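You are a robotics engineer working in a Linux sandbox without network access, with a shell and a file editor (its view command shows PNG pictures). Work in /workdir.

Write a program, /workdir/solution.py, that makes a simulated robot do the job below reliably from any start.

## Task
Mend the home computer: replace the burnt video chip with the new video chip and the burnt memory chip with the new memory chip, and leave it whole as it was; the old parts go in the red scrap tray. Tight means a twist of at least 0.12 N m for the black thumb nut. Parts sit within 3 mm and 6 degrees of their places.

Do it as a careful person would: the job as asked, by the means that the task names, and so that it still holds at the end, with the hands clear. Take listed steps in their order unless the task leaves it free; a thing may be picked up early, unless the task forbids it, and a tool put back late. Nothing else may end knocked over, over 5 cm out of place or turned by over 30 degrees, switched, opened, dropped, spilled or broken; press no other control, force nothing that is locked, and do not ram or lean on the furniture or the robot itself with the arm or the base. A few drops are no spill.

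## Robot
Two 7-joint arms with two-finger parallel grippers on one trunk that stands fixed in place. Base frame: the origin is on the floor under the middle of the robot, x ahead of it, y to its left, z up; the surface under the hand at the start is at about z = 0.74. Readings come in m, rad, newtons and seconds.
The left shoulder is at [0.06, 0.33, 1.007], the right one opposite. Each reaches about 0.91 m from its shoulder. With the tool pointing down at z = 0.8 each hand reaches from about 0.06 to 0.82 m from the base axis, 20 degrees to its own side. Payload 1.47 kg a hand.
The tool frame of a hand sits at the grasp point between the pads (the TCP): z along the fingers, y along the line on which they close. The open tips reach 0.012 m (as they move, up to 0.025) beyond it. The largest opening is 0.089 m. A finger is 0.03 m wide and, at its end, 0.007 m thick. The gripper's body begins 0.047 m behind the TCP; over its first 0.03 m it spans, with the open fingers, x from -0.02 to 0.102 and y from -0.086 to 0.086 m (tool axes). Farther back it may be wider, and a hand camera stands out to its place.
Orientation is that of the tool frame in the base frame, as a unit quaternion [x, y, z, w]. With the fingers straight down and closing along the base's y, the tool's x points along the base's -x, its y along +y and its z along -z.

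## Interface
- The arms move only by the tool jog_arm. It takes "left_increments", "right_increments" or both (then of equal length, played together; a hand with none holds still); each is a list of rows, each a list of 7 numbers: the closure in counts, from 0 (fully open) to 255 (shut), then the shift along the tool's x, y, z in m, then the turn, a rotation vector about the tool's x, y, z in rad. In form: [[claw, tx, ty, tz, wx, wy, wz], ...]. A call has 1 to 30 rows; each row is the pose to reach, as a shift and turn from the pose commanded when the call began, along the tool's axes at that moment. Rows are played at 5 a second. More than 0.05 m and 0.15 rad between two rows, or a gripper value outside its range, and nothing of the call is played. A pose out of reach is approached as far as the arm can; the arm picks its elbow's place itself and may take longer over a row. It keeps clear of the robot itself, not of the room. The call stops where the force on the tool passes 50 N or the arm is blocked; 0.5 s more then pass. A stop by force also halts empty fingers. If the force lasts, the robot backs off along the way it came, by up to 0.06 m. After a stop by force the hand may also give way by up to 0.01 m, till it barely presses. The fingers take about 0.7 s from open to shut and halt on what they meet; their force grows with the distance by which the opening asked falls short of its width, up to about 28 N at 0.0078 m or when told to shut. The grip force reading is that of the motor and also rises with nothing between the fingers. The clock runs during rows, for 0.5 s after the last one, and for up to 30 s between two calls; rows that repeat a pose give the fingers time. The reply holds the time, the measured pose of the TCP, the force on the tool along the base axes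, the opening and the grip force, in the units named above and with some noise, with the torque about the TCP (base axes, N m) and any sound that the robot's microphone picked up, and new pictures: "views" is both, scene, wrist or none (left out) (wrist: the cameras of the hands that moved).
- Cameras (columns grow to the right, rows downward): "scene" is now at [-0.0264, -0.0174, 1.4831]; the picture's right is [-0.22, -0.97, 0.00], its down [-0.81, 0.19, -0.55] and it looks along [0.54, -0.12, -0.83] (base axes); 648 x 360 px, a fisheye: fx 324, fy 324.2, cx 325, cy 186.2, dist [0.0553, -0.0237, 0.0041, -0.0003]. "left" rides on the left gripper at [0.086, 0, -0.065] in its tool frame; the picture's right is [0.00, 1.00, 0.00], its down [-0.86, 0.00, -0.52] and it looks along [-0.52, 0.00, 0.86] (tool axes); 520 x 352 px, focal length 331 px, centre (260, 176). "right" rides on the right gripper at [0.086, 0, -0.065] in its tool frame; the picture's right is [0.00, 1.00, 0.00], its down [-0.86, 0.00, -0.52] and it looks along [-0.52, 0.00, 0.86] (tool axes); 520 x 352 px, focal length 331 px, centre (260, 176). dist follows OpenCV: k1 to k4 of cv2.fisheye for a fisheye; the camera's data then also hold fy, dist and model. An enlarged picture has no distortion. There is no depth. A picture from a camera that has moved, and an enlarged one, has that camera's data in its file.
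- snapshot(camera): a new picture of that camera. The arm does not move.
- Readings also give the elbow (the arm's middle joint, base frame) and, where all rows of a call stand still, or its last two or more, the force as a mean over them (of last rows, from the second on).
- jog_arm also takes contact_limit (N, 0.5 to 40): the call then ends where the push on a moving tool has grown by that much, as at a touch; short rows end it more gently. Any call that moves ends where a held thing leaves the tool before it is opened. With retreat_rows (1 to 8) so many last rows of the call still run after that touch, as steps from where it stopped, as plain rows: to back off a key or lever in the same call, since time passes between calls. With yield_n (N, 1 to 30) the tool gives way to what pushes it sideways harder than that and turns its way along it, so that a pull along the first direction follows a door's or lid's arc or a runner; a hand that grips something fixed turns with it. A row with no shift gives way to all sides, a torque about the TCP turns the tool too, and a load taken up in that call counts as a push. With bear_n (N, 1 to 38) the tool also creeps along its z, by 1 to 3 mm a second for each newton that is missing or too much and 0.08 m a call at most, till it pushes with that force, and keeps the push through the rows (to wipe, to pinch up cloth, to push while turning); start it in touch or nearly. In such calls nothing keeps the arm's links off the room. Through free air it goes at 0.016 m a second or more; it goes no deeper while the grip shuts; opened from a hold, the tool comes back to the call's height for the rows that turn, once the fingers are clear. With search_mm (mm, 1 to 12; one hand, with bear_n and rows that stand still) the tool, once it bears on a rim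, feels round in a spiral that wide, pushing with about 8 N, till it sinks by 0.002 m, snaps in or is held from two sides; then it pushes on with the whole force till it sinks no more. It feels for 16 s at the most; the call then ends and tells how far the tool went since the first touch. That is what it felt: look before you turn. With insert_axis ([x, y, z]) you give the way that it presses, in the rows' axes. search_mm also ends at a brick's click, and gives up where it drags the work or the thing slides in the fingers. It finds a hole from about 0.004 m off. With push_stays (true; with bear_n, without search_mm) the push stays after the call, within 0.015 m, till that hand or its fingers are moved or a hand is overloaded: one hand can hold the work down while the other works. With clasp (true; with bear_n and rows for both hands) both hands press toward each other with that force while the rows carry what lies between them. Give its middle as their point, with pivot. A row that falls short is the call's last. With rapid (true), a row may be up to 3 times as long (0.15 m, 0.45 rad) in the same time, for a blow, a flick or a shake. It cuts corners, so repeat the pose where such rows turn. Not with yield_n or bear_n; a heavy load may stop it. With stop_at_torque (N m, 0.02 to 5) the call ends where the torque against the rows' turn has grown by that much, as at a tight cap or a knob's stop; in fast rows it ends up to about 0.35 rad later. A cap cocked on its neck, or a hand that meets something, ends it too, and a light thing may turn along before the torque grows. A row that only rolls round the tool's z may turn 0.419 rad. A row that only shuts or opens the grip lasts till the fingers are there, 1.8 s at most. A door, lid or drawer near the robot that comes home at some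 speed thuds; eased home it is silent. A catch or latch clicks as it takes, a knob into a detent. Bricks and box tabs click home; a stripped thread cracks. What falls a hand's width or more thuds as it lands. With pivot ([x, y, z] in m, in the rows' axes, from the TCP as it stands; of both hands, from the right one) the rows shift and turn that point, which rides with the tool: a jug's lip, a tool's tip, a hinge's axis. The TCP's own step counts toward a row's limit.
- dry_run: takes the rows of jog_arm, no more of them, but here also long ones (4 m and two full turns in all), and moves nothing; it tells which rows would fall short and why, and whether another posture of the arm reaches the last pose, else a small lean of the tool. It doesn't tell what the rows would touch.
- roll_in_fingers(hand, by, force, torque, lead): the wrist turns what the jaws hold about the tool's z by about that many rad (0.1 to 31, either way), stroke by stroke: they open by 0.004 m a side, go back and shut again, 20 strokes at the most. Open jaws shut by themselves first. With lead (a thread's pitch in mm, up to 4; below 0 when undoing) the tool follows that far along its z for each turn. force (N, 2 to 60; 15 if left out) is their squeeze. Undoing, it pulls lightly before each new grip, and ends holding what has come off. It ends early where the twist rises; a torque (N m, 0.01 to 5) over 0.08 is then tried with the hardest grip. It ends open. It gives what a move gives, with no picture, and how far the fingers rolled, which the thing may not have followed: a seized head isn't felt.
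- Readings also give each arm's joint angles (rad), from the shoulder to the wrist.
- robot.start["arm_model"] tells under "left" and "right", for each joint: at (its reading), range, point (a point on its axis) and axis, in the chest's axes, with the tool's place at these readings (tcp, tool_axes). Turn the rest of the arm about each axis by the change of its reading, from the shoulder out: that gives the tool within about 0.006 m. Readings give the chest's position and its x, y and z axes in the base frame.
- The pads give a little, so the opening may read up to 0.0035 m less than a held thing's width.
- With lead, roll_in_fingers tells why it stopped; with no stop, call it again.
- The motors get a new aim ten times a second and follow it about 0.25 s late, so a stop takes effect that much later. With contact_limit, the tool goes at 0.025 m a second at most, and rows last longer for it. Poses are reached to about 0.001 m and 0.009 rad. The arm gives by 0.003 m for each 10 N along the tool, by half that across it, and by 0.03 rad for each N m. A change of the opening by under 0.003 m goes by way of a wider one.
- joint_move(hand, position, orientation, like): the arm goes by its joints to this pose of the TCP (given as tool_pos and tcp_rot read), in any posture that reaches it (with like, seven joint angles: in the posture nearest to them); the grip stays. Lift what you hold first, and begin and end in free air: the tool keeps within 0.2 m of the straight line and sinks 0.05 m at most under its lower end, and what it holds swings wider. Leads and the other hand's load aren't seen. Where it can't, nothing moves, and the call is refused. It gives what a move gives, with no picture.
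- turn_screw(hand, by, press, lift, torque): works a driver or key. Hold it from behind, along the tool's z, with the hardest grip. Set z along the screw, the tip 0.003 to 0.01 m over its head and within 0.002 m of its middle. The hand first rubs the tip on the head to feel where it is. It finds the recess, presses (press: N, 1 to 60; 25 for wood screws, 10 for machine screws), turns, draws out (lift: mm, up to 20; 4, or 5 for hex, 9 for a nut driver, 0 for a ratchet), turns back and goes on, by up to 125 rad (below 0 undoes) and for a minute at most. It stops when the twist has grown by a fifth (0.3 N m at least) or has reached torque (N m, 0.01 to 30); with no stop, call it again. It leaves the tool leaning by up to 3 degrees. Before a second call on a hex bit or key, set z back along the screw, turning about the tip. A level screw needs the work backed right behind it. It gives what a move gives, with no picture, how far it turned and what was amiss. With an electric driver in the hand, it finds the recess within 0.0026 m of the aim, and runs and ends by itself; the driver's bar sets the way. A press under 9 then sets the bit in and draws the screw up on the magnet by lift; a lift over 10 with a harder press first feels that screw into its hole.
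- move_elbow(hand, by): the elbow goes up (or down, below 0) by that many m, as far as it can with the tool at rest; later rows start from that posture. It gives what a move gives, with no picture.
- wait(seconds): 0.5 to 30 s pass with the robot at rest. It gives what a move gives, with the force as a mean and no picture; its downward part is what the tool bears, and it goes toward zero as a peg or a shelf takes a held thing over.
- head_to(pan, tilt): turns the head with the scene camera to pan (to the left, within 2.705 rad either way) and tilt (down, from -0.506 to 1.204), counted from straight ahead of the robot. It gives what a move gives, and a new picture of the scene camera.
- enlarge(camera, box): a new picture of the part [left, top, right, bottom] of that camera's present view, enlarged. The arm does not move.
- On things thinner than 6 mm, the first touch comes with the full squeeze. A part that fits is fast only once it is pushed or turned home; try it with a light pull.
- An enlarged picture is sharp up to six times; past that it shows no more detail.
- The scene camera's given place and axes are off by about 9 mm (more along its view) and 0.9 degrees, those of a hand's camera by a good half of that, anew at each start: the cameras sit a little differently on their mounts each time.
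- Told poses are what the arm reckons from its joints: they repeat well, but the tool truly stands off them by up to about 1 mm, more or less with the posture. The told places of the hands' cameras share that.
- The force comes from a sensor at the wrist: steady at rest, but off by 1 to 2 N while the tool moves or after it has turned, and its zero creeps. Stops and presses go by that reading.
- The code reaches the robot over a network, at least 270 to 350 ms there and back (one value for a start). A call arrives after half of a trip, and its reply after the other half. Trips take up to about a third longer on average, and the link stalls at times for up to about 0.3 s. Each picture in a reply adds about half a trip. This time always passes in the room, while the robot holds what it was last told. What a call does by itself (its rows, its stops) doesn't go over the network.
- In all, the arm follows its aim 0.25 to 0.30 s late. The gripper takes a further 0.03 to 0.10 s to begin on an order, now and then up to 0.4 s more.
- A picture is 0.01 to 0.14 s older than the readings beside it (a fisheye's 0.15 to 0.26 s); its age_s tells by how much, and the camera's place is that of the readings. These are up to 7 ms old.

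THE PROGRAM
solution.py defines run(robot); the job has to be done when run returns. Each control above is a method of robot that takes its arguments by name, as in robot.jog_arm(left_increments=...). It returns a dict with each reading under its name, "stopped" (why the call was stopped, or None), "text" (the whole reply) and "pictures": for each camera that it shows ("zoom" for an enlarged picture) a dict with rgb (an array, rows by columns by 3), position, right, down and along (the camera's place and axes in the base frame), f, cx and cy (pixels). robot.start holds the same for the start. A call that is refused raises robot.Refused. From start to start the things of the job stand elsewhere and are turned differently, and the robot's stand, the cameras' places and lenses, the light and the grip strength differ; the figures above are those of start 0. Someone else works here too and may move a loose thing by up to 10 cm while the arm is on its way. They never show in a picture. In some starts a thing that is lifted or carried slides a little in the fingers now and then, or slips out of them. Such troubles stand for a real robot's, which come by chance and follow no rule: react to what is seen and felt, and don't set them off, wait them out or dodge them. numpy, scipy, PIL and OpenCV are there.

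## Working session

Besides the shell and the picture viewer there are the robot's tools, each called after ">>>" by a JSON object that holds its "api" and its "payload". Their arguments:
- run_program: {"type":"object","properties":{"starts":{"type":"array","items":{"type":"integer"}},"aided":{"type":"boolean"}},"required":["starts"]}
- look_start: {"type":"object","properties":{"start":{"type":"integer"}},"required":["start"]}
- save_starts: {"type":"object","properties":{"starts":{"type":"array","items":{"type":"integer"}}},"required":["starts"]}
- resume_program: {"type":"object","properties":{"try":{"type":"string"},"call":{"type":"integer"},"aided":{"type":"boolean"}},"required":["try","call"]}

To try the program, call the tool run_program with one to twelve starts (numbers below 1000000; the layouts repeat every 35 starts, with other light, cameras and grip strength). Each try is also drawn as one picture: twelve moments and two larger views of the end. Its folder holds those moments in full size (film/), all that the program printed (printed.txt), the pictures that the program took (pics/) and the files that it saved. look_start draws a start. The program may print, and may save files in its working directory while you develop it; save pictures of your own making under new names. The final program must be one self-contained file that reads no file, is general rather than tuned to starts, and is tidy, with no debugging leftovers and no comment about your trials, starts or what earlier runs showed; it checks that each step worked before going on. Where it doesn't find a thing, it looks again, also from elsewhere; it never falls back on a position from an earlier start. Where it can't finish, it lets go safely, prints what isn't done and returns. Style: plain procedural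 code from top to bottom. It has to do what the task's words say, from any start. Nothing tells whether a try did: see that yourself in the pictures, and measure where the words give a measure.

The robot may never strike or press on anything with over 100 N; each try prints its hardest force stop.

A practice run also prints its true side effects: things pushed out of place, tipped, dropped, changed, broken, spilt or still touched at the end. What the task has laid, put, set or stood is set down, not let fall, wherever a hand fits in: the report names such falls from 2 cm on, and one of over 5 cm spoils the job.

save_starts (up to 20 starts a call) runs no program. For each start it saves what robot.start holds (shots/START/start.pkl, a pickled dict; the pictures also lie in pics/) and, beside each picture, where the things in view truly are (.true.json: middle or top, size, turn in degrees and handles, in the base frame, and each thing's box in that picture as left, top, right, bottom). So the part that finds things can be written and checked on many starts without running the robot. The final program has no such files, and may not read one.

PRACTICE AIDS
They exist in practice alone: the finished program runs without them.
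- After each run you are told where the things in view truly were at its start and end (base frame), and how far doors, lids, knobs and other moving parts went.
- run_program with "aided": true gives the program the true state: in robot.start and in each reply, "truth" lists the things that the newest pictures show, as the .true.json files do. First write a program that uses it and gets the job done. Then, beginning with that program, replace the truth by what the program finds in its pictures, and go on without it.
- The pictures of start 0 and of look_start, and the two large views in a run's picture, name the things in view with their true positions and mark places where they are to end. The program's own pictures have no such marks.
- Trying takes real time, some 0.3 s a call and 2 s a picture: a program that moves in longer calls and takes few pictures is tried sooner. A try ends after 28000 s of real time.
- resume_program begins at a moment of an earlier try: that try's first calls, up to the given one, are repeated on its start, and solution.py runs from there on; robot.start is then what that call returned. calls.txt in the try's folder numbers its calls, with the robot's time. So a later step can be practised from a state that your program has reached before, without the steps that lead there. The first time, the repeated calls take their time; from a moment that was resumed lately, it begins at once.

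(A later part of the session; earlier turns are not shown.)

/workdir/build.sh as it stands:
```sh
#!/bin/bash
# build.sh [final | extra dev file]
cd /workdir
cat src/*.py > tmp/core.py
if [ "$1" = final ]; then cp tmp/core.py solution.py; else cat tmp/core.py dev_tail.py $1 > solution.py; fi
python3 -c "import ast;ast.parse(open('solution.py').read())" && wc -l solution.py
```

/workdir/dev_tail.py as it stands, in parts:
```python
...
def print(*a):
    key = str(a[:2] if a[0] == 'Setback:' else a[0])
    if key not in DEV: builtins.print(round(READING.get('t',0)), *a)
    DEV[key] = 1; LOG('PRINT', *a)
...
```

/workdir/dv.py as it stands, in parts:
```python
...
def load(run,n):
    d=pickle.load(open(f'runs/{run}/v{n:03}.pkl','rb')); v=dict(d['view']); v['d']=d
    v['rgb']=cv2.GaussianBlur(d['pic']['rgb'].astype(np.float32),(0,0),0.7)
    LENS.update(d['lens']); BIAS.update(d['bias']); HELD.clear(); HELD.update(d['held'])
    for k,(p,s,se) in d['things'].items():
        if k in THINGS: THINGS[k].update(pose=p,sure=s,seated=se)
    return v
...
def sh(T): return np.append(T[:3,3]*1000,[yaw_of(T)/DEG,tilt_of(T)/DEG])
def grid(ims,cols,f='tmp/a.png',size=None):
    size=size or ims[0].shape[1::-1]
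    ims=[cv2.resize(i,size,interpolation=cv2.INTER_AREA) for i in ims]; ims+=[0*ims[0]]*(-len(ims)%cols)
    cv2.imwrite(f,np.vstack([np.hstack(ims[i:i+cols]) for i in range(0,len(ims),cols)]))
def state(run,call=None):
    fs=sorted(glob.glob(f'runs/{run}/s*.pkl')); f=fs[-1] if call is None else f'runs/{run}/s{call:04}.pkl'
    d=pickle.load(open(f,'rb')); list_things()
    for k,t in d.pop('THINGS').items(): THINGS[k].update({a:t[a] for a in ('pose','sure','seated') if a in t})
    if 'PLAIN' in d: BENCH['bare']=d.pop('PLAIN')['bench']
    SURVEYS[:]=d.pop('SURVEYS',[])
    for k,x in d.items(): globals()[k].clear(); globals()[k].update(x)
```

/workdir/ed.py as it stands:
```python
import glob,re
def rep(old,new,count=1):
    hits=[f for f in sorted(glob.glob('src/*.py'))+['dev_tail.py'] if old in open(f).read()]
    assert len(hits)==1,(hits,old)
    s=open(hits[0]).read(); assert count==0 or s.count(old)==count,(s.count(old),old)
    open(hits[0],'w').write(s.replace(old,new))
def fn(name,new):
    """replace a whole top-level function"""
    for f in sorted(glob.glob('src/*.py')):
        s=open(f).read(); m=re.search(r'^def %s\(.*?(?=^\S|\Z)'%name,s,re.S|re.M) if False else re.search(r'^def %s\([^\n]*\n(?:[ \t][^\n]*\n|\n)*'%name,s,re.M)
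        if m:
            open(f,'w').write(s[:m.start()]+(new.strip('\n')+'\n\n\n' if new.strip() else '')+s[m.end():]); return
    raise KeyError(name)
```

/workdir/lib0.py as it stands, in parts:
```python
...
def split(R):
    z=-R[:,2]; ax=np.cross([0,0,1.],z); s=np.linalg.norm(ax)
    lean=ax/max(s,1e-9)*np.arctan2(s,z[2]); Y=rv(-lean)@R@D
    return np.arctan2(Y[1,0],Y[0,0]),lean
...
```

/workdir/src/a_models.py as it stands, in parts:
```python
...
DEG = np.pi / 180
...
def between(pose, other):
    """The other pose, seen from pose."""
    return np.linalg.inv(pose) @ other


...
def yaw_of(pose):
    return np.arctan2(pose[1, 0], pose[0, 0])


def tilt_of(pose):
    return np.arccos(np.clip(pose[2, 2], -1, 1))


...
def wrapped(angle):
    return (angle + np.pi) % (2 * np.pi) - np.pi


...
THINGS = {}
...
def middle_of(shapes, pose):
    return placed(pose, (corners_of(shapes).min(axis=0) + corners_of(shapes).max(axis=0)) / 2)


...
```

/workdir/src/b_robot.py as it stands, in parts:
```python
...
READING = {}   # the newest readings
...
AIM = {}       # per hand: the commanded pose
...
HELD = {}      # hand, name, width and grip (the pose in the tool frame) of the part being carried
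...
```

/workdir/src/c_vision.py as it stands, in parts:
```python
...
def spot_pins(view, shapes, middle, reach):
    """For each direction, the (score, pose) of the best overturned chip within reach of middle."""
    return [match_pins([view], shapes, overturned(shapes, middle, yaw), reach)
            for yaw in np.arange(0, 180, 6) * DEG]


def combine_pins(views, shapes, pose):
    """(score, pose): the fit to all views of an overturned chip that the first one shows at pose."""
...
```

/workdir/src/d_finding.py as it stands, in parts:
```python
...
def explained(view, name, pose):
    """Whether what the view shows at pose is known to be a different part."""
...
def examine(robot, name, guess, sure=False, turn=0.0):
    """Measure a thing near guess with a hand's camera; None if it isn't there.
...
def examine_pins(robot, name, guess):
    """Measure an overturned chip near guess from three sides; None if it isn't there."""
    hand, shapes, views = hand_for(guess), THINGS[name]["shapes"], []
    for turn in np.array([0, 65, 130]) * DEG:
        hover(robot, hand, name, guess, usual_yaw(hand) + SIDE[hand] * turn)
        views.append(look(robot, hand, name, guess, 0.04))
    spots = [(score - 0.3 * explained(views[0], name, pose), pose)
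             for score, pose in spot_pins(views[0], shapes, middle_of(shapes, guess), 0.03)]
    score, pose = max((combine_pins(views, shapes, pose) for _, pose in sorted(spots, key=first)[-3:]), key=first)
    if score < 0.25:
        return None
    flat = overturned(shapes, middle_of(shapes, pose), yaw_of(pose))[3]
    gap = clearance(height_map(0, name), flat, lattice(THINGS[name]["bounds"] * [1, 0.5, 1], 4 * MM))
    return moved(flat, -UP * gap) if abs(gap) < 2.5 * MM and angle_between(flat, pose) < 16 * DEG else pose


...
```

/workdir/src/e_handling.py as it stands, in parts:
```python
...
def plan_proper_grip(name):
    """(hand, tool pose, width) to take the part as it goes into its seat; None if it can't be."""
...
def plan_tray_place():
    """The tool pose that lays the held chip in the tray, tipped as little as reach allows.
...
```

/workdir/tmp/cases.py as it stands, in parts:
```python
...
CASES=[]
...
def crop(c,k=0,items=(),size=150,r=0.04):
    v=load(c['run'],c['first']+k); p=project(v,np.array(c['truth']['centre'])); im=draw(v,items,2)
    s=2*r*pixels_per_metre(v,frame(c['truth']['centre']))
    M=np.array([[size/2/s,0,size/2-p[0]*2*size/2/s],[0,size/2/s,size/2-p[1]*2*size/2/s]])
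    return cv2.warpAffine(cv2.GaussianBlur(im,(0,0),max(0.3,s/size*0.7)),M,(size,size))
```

```bash
cd /workdir && cat tmp/cases.py tmp/b6.py tmp/q2.py; cat x_deep.py; df -h /workdir | tail -1
```

```text
exec(open('dv.py').read())
CASES=[]
for f in sorted(glob.glob('runs/017_*/c*.pkl')):
    c=pickle.load(open(f,'rb')); c['run']=f.split('/')[1]; CASES.append(c)
CASES.sort(key=lambda c:(c['name'].split()[-1],c['truth'].get('tilt',0)))
def crop(c,k=0,items=(),size=150,r=0.04):
    v=load(c['run'],c['first']+k); p=project(v,np.array(c['truth']['centre'])); im=draw(v,items,2)
    s=2*r*pixels_per_metre(v,frame(c['truth']['centre']))
    M=np.array([[size/2/s,0,size/2-p[0]*2*size/2/s],[0,size/2/s,size/2-p[1]*2*size/2/s]])
    return cv2.warpAffine(cv2.GaussianBlur(im,(0,0),max(0.3,s/size*0.7)),M,(size,size))
exec(open('tmp/cases.py').read())
import multiprocessing as mp
cv2.setNumThreads(1)
SKIP={53,84,86,90,77}
_sight,_bs=sight,best_stance
def one(i):
    c=CASES[i]; vs=[load(c['run'],c['first']+k) for k in range(3)]; load(c['run'],c['first'])
    it=iter(vs); log=[]
    g=globals(); g['hover']=lambda *a,**k:None; g['look']=lambda *a,**k:next(it); g['hand_for']=lambda p:vs[0]['camera']
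    name=c['name']; shapes=THINGS[name]['shapes']; THINGS[name]['seated']=False
    def s2(v,s,*a,**k):
        r=_sight(v,s,*a,**k); log.append((r,'%.2f/%.2f/%.2f'%(support(v,s,r),likeness(v,s,r),quality(v,s,r)))); return r
    def b2(views,*a):
        r=_bs(views,*a); log.append((r[1],'B'+' '.join('%.2f/%.2f/%.2f'%(support(v,shapes,r[1]),likeness(v,shapes,r[1]),quality(v,shapes,r[1])) for v in views))); return r
    g['sight']=s2; g['best_stance']=b2
    t=time.process_time(); r=examine(None,name,c['guess']); t=time.process_time()-t
    T=c['truth']
    def err(p):
        e=(middle_of(shapes,p)-T['centre'])*1000; dt=tilt_of(p)/DEG-T.get('tilt',0)
        dy=0 if 'nut' in name or abs(p[2,0])>0.9 else wrapped(2*(yaw_of(p)-T['yaw']*DEG))/2/DEG
        return np.linalg.norm(e),dt,dy
    ok=r is not None and err(r)[0]<3.5 and abs(err(r)[1])<12 and abs(err(r)[2])<8
    txt='%d %s t%s %s '%(i,name,T.get('tilt'),'OK' if ok else 'NONE' if r is None else 'WRONG')+' | '.join('e%.0f t%+.0f y%+.0f %s'%(*err(p),s) for p,s in log)
    p=r if r is not None else log[-1][0]
    ims=[crop(c,k,[(name,p)],220,0.055 if 'clock' in name else 0.035) for k in (0,1)]; cv2.putText(ims[0],str(i),(2,14),0,0.5,(0,255,255),1)
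    return ok,txt,t,ims,err(p)
if __name__=='__main__':
    sel=[i for i,c in enumerate(CASES) if i not in SKIP and (len(sys.argv)<2 or any(a in c['name'] or a==str(i) for a in sys.argv[1:]))]
    with mp.Pool(2) as P_: R=P_.map(one,sel,1)
    V=os.environ.get('V')
    for ok,txt,t,_,_ in R:
        if not ok or V: print(txt)
    print(sum(r[0] for r in R),'of',len(R),'cpu %.1f'%np.mean([r[2] for r in R]),'mean err',np.mean([np.abs(r[4]) for r in R if r[0]],axis=0))
    bad=[im for r in R if not r[0] or V for im in r[3]]
    if bad: grid(bad[:40],8)
else: pass
exec(open('dv.py').read())
ims=[]
for a in sys.argv[1:]:
    run,ns=a.split(':')
    for n in ns.split(','):
        v=load(run,int(n)); ims.append(draw(v,[]))
grid(ims,min(3,len(ims)),size=(520,352))

def restore(robot, f):
    for table in (READING, SOUNDS, HELD): table.clear()
    note(robot.start); list_things()
    d = pickle.load(open(f, 'rb'))
    for k, t in d.pop('THINGS').items(): THINGS[k].update({a: t[a] for a in ('pose', 'sure', 'seated') if a in t})
    for k, x in d.items(): globals()[k].update(x)
    for hand in SIDE: FIRST_VIEW[hand] = view_from(robot.snapshot(camera=hand)['pictures'][hand], hand)
def _run(robot):
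    restore(robot, '/workdir/runs/016_start3/s%04d.pkl' % CALL)
    name = 'burnt video chip'
    hand, tool, width = plan_proper_grip(name)
    travel(robot, hand, moved(tool, UP * 0.02), width + PLAY)
    def say(w): builtins.print(w, 'tips %.1f' % ((tool_of(hand)[2, 3] - tool[2, 3]) / MM + 5.2), READING[hand + '_force'], READING[hand + '_opening'], SOUNDS); SOUNDS.clear()
    for tips in (4.5, 3.8, 3.0, 2.2, 1.4):
        g = moved(tool, UP * (tips - 5.2) * MM)
        glide(robot, hand, g, contact_limit=5); settle(robot, hand, g); say('asked %.1f' % tips)
        set_opening(robot, hand, 0.0); say('  shut')
        set_opening(robot, hand, width + PLAY)
    glide(robot, hand, moved(tool, UP * 0.002)); set_opening(robot, hand, 0.0175)
    feel_down(robot, hand, 0.012, 4); say('felt')
CALL=162
/dev/vda        252G  6.1G   76G   8% /
```

```bash
cd /workdir && cat > tmp/o1.py <<'E'
exec(open('dv.py').read())
for run in ('016_start0','016_start19','016_start10','016_start33'):
    fs=sorted(glob.glob(f'runs/{run}/s*.pkl'))
    names=[l.split()[2:-4] for l in open(f'runs/{run}/log.txt') if '>>>' in l]
    seen=set()
    for f,n in zip(fs,names):
        name=' '.join(n[1:])
        if 'chip' not in name or name in seen: continue
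        seen.add(name)
        state(run,int(f[-8:-4]))
        t=time.time(); p=plan_proper_grip(name)
        print(run,name,None if p is None else (p[0],sh(p[1]),p[2]),'%.1f'%(time.time()-t))
        if p and 'burnt' in name:
            hand,tool,w=p; AIM[hand]=tool
            HELD.update(hand=hand,name=name,grip=between(tool,THINGS[name]['pose']),width=w,proper=True); READING[hand+'_opening']=w
            t=time.time()
            try: q=plan_tray_place(); print('   tray',sh(q),sh(between(THINGS['scrap tray']['pose'],q@HELD['grip'])),'%.1f'%(time.time()-t))
            except Setback as e: print('  ',e)
E
python3 tmp/o1.py
```

```text
016_start0 burnt video chip ('left', array([701.56,  22.43, 781.19, -90.06, 180.  ]), np.float64(0.016)) 0.0
   tray [788.08 -90.3  781.72 -30.   145.  ] [ 15.66   1.09  18.63 155.    35.  ] 0.5
016_start0 new video chip ('left', array([529.78,  -7.67, 768.19,  15.  , 180.  ]), np.float64(0.016)) 0.0
016_start0 burnt memory chip ('right', array([630.56,  24.51, 781.19,  89.94, 180.  ]), np.float64(0.016)) 0.0
   tray [818.08 -95.13 776.77  45.   159.  ] [-10.01 -10.26  10.45  51.29  21.  ] 0.6
016_start0 new memory chip None 0.0
016_start19 burnt video chip ('right', array([650.9 , -76.63, 781.19,  90.07, 180.  ]), np.float64(0.016)) 0.0
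   tray [ 780.69 -165.06  775.09   60.    173.  ] [-18.47   0.27   7.11 -30.     7.  ] 0.8
016_start19 new video chip None 0.0
016_start19 burnt memory chip ('right', array([579.89, -74.72, 781.19,  90.07, 180.  ]), np.float64(0.016)) 0.0
   tray [ 788.31 -213.35  774.17   60.    173.  ] [ 26.53   0.27   6.19 -30.07   7.  ] 0.8
016_start19 new memory chip ('left', array([686.85,  44.22, 768.19,   2.5 , 180.  ]), np.float64(0.016)) 0.0
016_start10 burnt video chip ('right', array([650.84,  22.17, 781.19,  90.18, 180.  ]), np.float64(0.016)) 0.0
   tray [802.68 -55.63 779.46  45.   159.  ] [16.86 -1.14 13.14 45.   21.  ] 0.5
016_start10 new video chip None 0.0
016_start10 burnt memory chip ('right', array([579.83,  23.95, 781.19,  90.18, 180.  ]), np.float64(0.016)) 0.0
   tray [828.62 -46.12 777.42  15.   145.  ] [-29.51  -9.61  14.32  13.76  35.  ] 0.6
016_start10 new memory chip None 0.0
016_start33 burnt video chip ('left', array([701.27, 122.73, 781.19, -89.66, 180.  ]), np.float64(0.016)) 0.0
   tray [829.28  40.53 780.86 -30.   152.  ] [-16.94  -7.17  15.97  60.    28.  ] 0.5
016_start33 new video chip ('left', array([782.87, 231.11, 768.17,  80.  , 177.5 ]), np.float64(0.016)) 0.0
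016_start33 burnt memory chip ('left', array([630.26, 124.31, 781.19, -89.66, 180.  ]), np.float64(0.016)) 0.0
   tray [828.    -4.85 777.59 -30.   145.  ] [ -28.3    -2.23   14.5  -120.29   35.  ] 0.5
016_start33 new memory chip None 0.0
```

```bash
cd /workdir && cat > tmp/b9.py <<'E'
exec(open('tmp/cases.py').read())
import multiprocessing as mp
cv2.setNumThreads(1)
def one(i):
    c=CASES[i]; vs=[load(c['run'],c['first']+k) for k in range(3)]; load(c['run'],c['first'])
    g=globals(); g['hover']=lambda *a,**k:None; g['hand_for']=lambda p:vs[0]['camera']
    name=c['name']; shapes=THINGS[name]['shapes']; THINGS[name]['seated']=False; THINGS[name]['sure']=False
    it=iter(vs); g['look']=lambda *a,**k:next(it)
    t=time.process_time(); r=examine(None,name,c['guess']); how='label'
    if r is None:
        it=iter(vs); r=examine_pins(None,name,c['guess']); how='pins'
    t=time.process_time()-t
    T=c['truth']
    if r is None: return '%d %s t%s NONE'%(i,name,T.get('tilt'))
    e=(middle_of(shapes,r)-T['centre'])*1000
    return '%d %s t%s %s e%s dt%.0f dy%.0f cpu%.0f'%(i,name,T.get('tilt'),how,np.round(e),tilt_of(r)/DEG-T.get('tilt',0),wrapped(2*(yaw_of(r)-T['yaw']*DEG))/2/DEG,t)
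if __name__=='__main__':
    with mp.Pool(2) as P_:
        for r in P_.imap(one,range(12,46),1): print(r,flush=True)
E
python3 tmp/b9.py
```

```text
12 new video chip t0 label e[-3.  4. -0.] dt0 dy-0 cpu0
13 burnt memory chip t0 label e[ 0. -0. -1.] dt0 dy-0 cpu0
14 burnt memory chip t0 label e[1. 1. 1.] dt0 dy1 cpu0
15 new memory chip t0 label e[-0.  1.  0.] dt0 dy-1 cpu0
16 new video chip t0 label e[-0. -0. -1.] dt0 dy0 cpu0
17 new memory chip t0 label e[-1.  1. -0.] dt0 dy0 cpu0
18 burnt video chip t90 pins e[-1. -1.  3.] dt13 dy0 cpu16
19 burnt video chip t115 NONE
20 burnt video chip t119 pins e[ 0. -1.  3.] dt-31 dy0 cpu17
21 burnt video chip t129 pins e[-1.  0.  0.] dt-6 dy0 cpu16
22 burnt memory chip t138 pins e[-5. 25. -3.] dt38 dy-23 cpu13
23 burnt video chip t149 pins e[ 1.  1. -0.] dt-1 dy0 cpu16
24 new video chip t150 pins e[ 1. -0. -0.] dt-2 dy1 cpu16
25 burnt memory chip t168 pins e[-0. -0. -1.] dt-6 dy0 cpu14
26 new video chip t169 pins e[0. 0. 1.] dt-4 dy-0 cpu17
27 new video chip t178 pins e[ 0. -0. -3.] dt2 dy-0 cpu17
28 burnt video chip t180 pins e[ 0. -0. -0.] dt-0 dy-0 cpu17
29 new memory chip t180 pins e[-0. -0. -1.] dt0 dy-0 cpu14
30 new video chip t180 pins e[ 0.  0. -0.] dt0 dy1 cpu15
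31 new memory chip t180 pins e[ 1. -1. -0.] dt0 dy0 cpu15
32 new video chip t180 pins e[ 0. -1. -0.] dt0 dy-0 cpu18
33 new memory chip t180 pins e[ 0. -0. -0.] dt0 dy1 cpu14
34 new memory chip t180 pins e[-0. -1. -0.] dt0 dy-0 cpu14
35 new video chip t180 pins e[ 0. -0. -0.] dt0 dy0 cpu17
36 burnt memory chip t180 pins e[ 0. -0. -0.] dt0 dy1 cpu13
37 new memory chip t180 pins e[-0. -1. -0.] dt-0 dy2 cpu14
38 new video chip t180 pins e[ 0.  0. -1.] dt-10 dy-0 cpu18
39 burnt video chip t180 pins e[-0. -1. -0.] dt0 dy-0 cpu15
40 new video chip t180 NONE
41 new memory chip t180 pins e[-1. -0. -0.] dt-7 dy1 cpu14
42 burnt video chip t180 pins e[ 0. -2. -0.] dt0 dy-0 cpu14
43 new video chip t180 pins e[ 0. -0. -0.] dt0 dy-1 cpu17
44 burnt video chip t180 pins e[ 0.  2. -0.] dt0 dy-1 cpu17
45 burnt memory chip t180 pins e[-0.  2. -0.] dt0 dy-1 cpu12
```

```bash
cd /workdir && cat > tmp/o2.py <<'E'
exec(open('tmp/cases.py').read())
ims=[]
for i in (19,22,40,20):
    c=CASES[i]; vs=[load(c['run'],c['first']+k) for k in range(3)]; load(c['run'],c['first'])
    name=c['name']; shapes=THINGS[name]['shapes']; THINGS[name]['sure']=False
    sp=[(s,explained(vs[0],name,p),p) for s,p in spot_pins(vs[0],shapes,middle_of(shapes,c['guess']),0.03)]
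    sp.sort(key=first,reverse=True)
    print(i,c['truth'],sh(c['guess']))
    best=None
    for s,e,p in sp[:4]:
        r=combine_pins(vs,shapes,p); print('  %.2f'%s,e,sh(p),'-> %.2f'%r[0],(middle_of(shapes,r[1])-c['truth']['centre'])*1000)
        if best is None or r[0]>best[0]: best=r
    ims+=[crop(c,k,[(name,best[1])],260,0.045) for k in range(3)]
grid(ims,6)
E
python3 tmp/o2.py
```

```text
19 {'name': 'burnt video chip', 'centre': [0.806, -0.002, 0.752], 'size': [0.051, 0.016, 0.009], 'yaw': -2.0, 'tilt': 115, 'foot_top_z': [0.743, 0.762]} [763.88  37.59 744.   -65.05   0.  ]
  -0.02 False [730.82  13.98 753.    78.   180.  ] -> 0.04 [-86.45  14.73 -13.42]
  -0.04 False [730.94  10.92 753.    84.   180.  ] -> 0.04 [-85.38  20.54 -13.76]
  -0.05 False [732.6   16.24 752.4   72.   150.  ] -> 0.05 [-85.7   15.81 -12.94]
  -0.06 False [790.96   8.53 750.75 174.   120.  ] -> 0.09 [-3.22  0.67  0.39]
22 {'name': 'burnt memory chip', 'centre': [0.771, 0.018, 0.752], 'size': [0.036, 0.016, 0.009], 'yaw': 180.0, 'tilt': 138, 'foot_top_z': [0.743, 0.761]} [ 771.62   15.96  744.   -105.8     0.  ]
  0.76 True [765.55  44.8  753.   156.   180.  ] -> 0.77 [-4.67 24.79 -3.5 ]
  0.56 True [767.08  43.08 753.   162.   180.  ] -> 0.77 [-4.08 24.66 -3.39]
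  0.49 True [761.36  45.94 753.   150.   180.  ] -> 0.77 [-4.55 24.91 -3.91]
  0.46 False [771.62  17.99 753.     0.   180.  ] -> 0.66 [ 0.26  0.53 -0.93]
40 {'name': 'new video chip', 'centre': [0.68, 0.236, 0.745], 'size': [0.051, 0.016, 0.009], 'yaw': 74.0, 'tilt': 180, 'foot_top_z': [0.74, 0.749]} [ 628.05  227.62  740.   -112.83    0.  ]
  0.03 False [634.69 267.66 746.75  24.   120.  ] -> -0.05 [-43.74  37.22  -6.8 ]
  -0.01 False [636.7  270.55 746.75  30.   120.  ] -> -0.16 [-41.32  30.2   -0.49]
  -0.29 False [634.49 265.33 746.75  18.   120.  ] -> -0.06 [-43.7   37.26  -7.11]
  -0.30 False [634.18 270.18 746.75  36.   120.  ] -> -0.16 [-40.62  30.08   0.41]
20 {'name': 'burnt video chip', 'centre': [0.832, -0.14, 0.752], 'size': [0.051, 0.016, 0.009], 'yaw': -18.0, 'tilt': 119, 'foot_top_z': [0.743, 0.762]} [ 827.4  -146.99  762.   -144.81    0.  ]
  0.32 False [ 826.11 -139.45  768.75  162.    120.  ] -> 0.58 [-0.18 -0.34  4.  ]
  0.29 False [ 826.72 -140.44  768.75  168.    120.  ] -> 0.59 [ 0.41 -0.74  2.74]
  0.17 False [ 825.1  -139.67  768.75  156.    120.  ] -> 0.58 [ 0.35 -0.95  2.72]
  0.11 False [ 826.59 -140.1   768.75  174.    120.  ] -> 0.58 [ 0.03 -0.54  2.68]
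```

View /workdir/tmp/a.png

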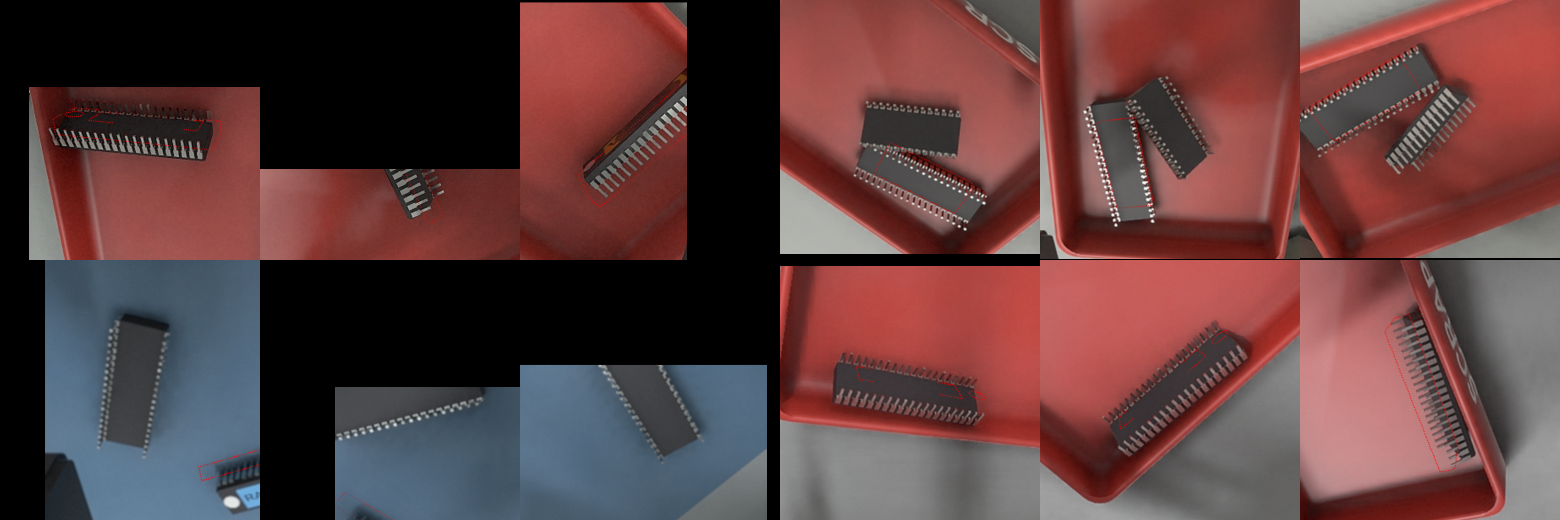

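```bash
cd /workdir && cat > tmp/e3.py <<'E'
from ed import *
rep('''    spots = [(score - 0.3 * explained(views[0], name, pose), pose)
             for score, pose in spot_pins(views[0], shapes, middle_of(shapes, guess), 0.03)]
    score, pose = max((combine_pins(views, shapes, pose) for _, pose in sorted(spots, key=first)[-3:]), key=first)
    if score < 0.25:
''','''    spots = sorted(spot_pins(views[0], shapes, middle_of(shapes, guess), 0.03), key=first, reverse=True)
    spots = [pose for _, pose in spots if not explained(views[0], name, pose)]
    score, pose = max((combine_pins(views, shapes, pose) for pose in spots[:3]), key=first, default=(0, None))
    if score < 0.25:
''')
E
PYTHONPATH=. python3 tmp/e3.py && ./build.sh
```

```text
1816 solution.py
```

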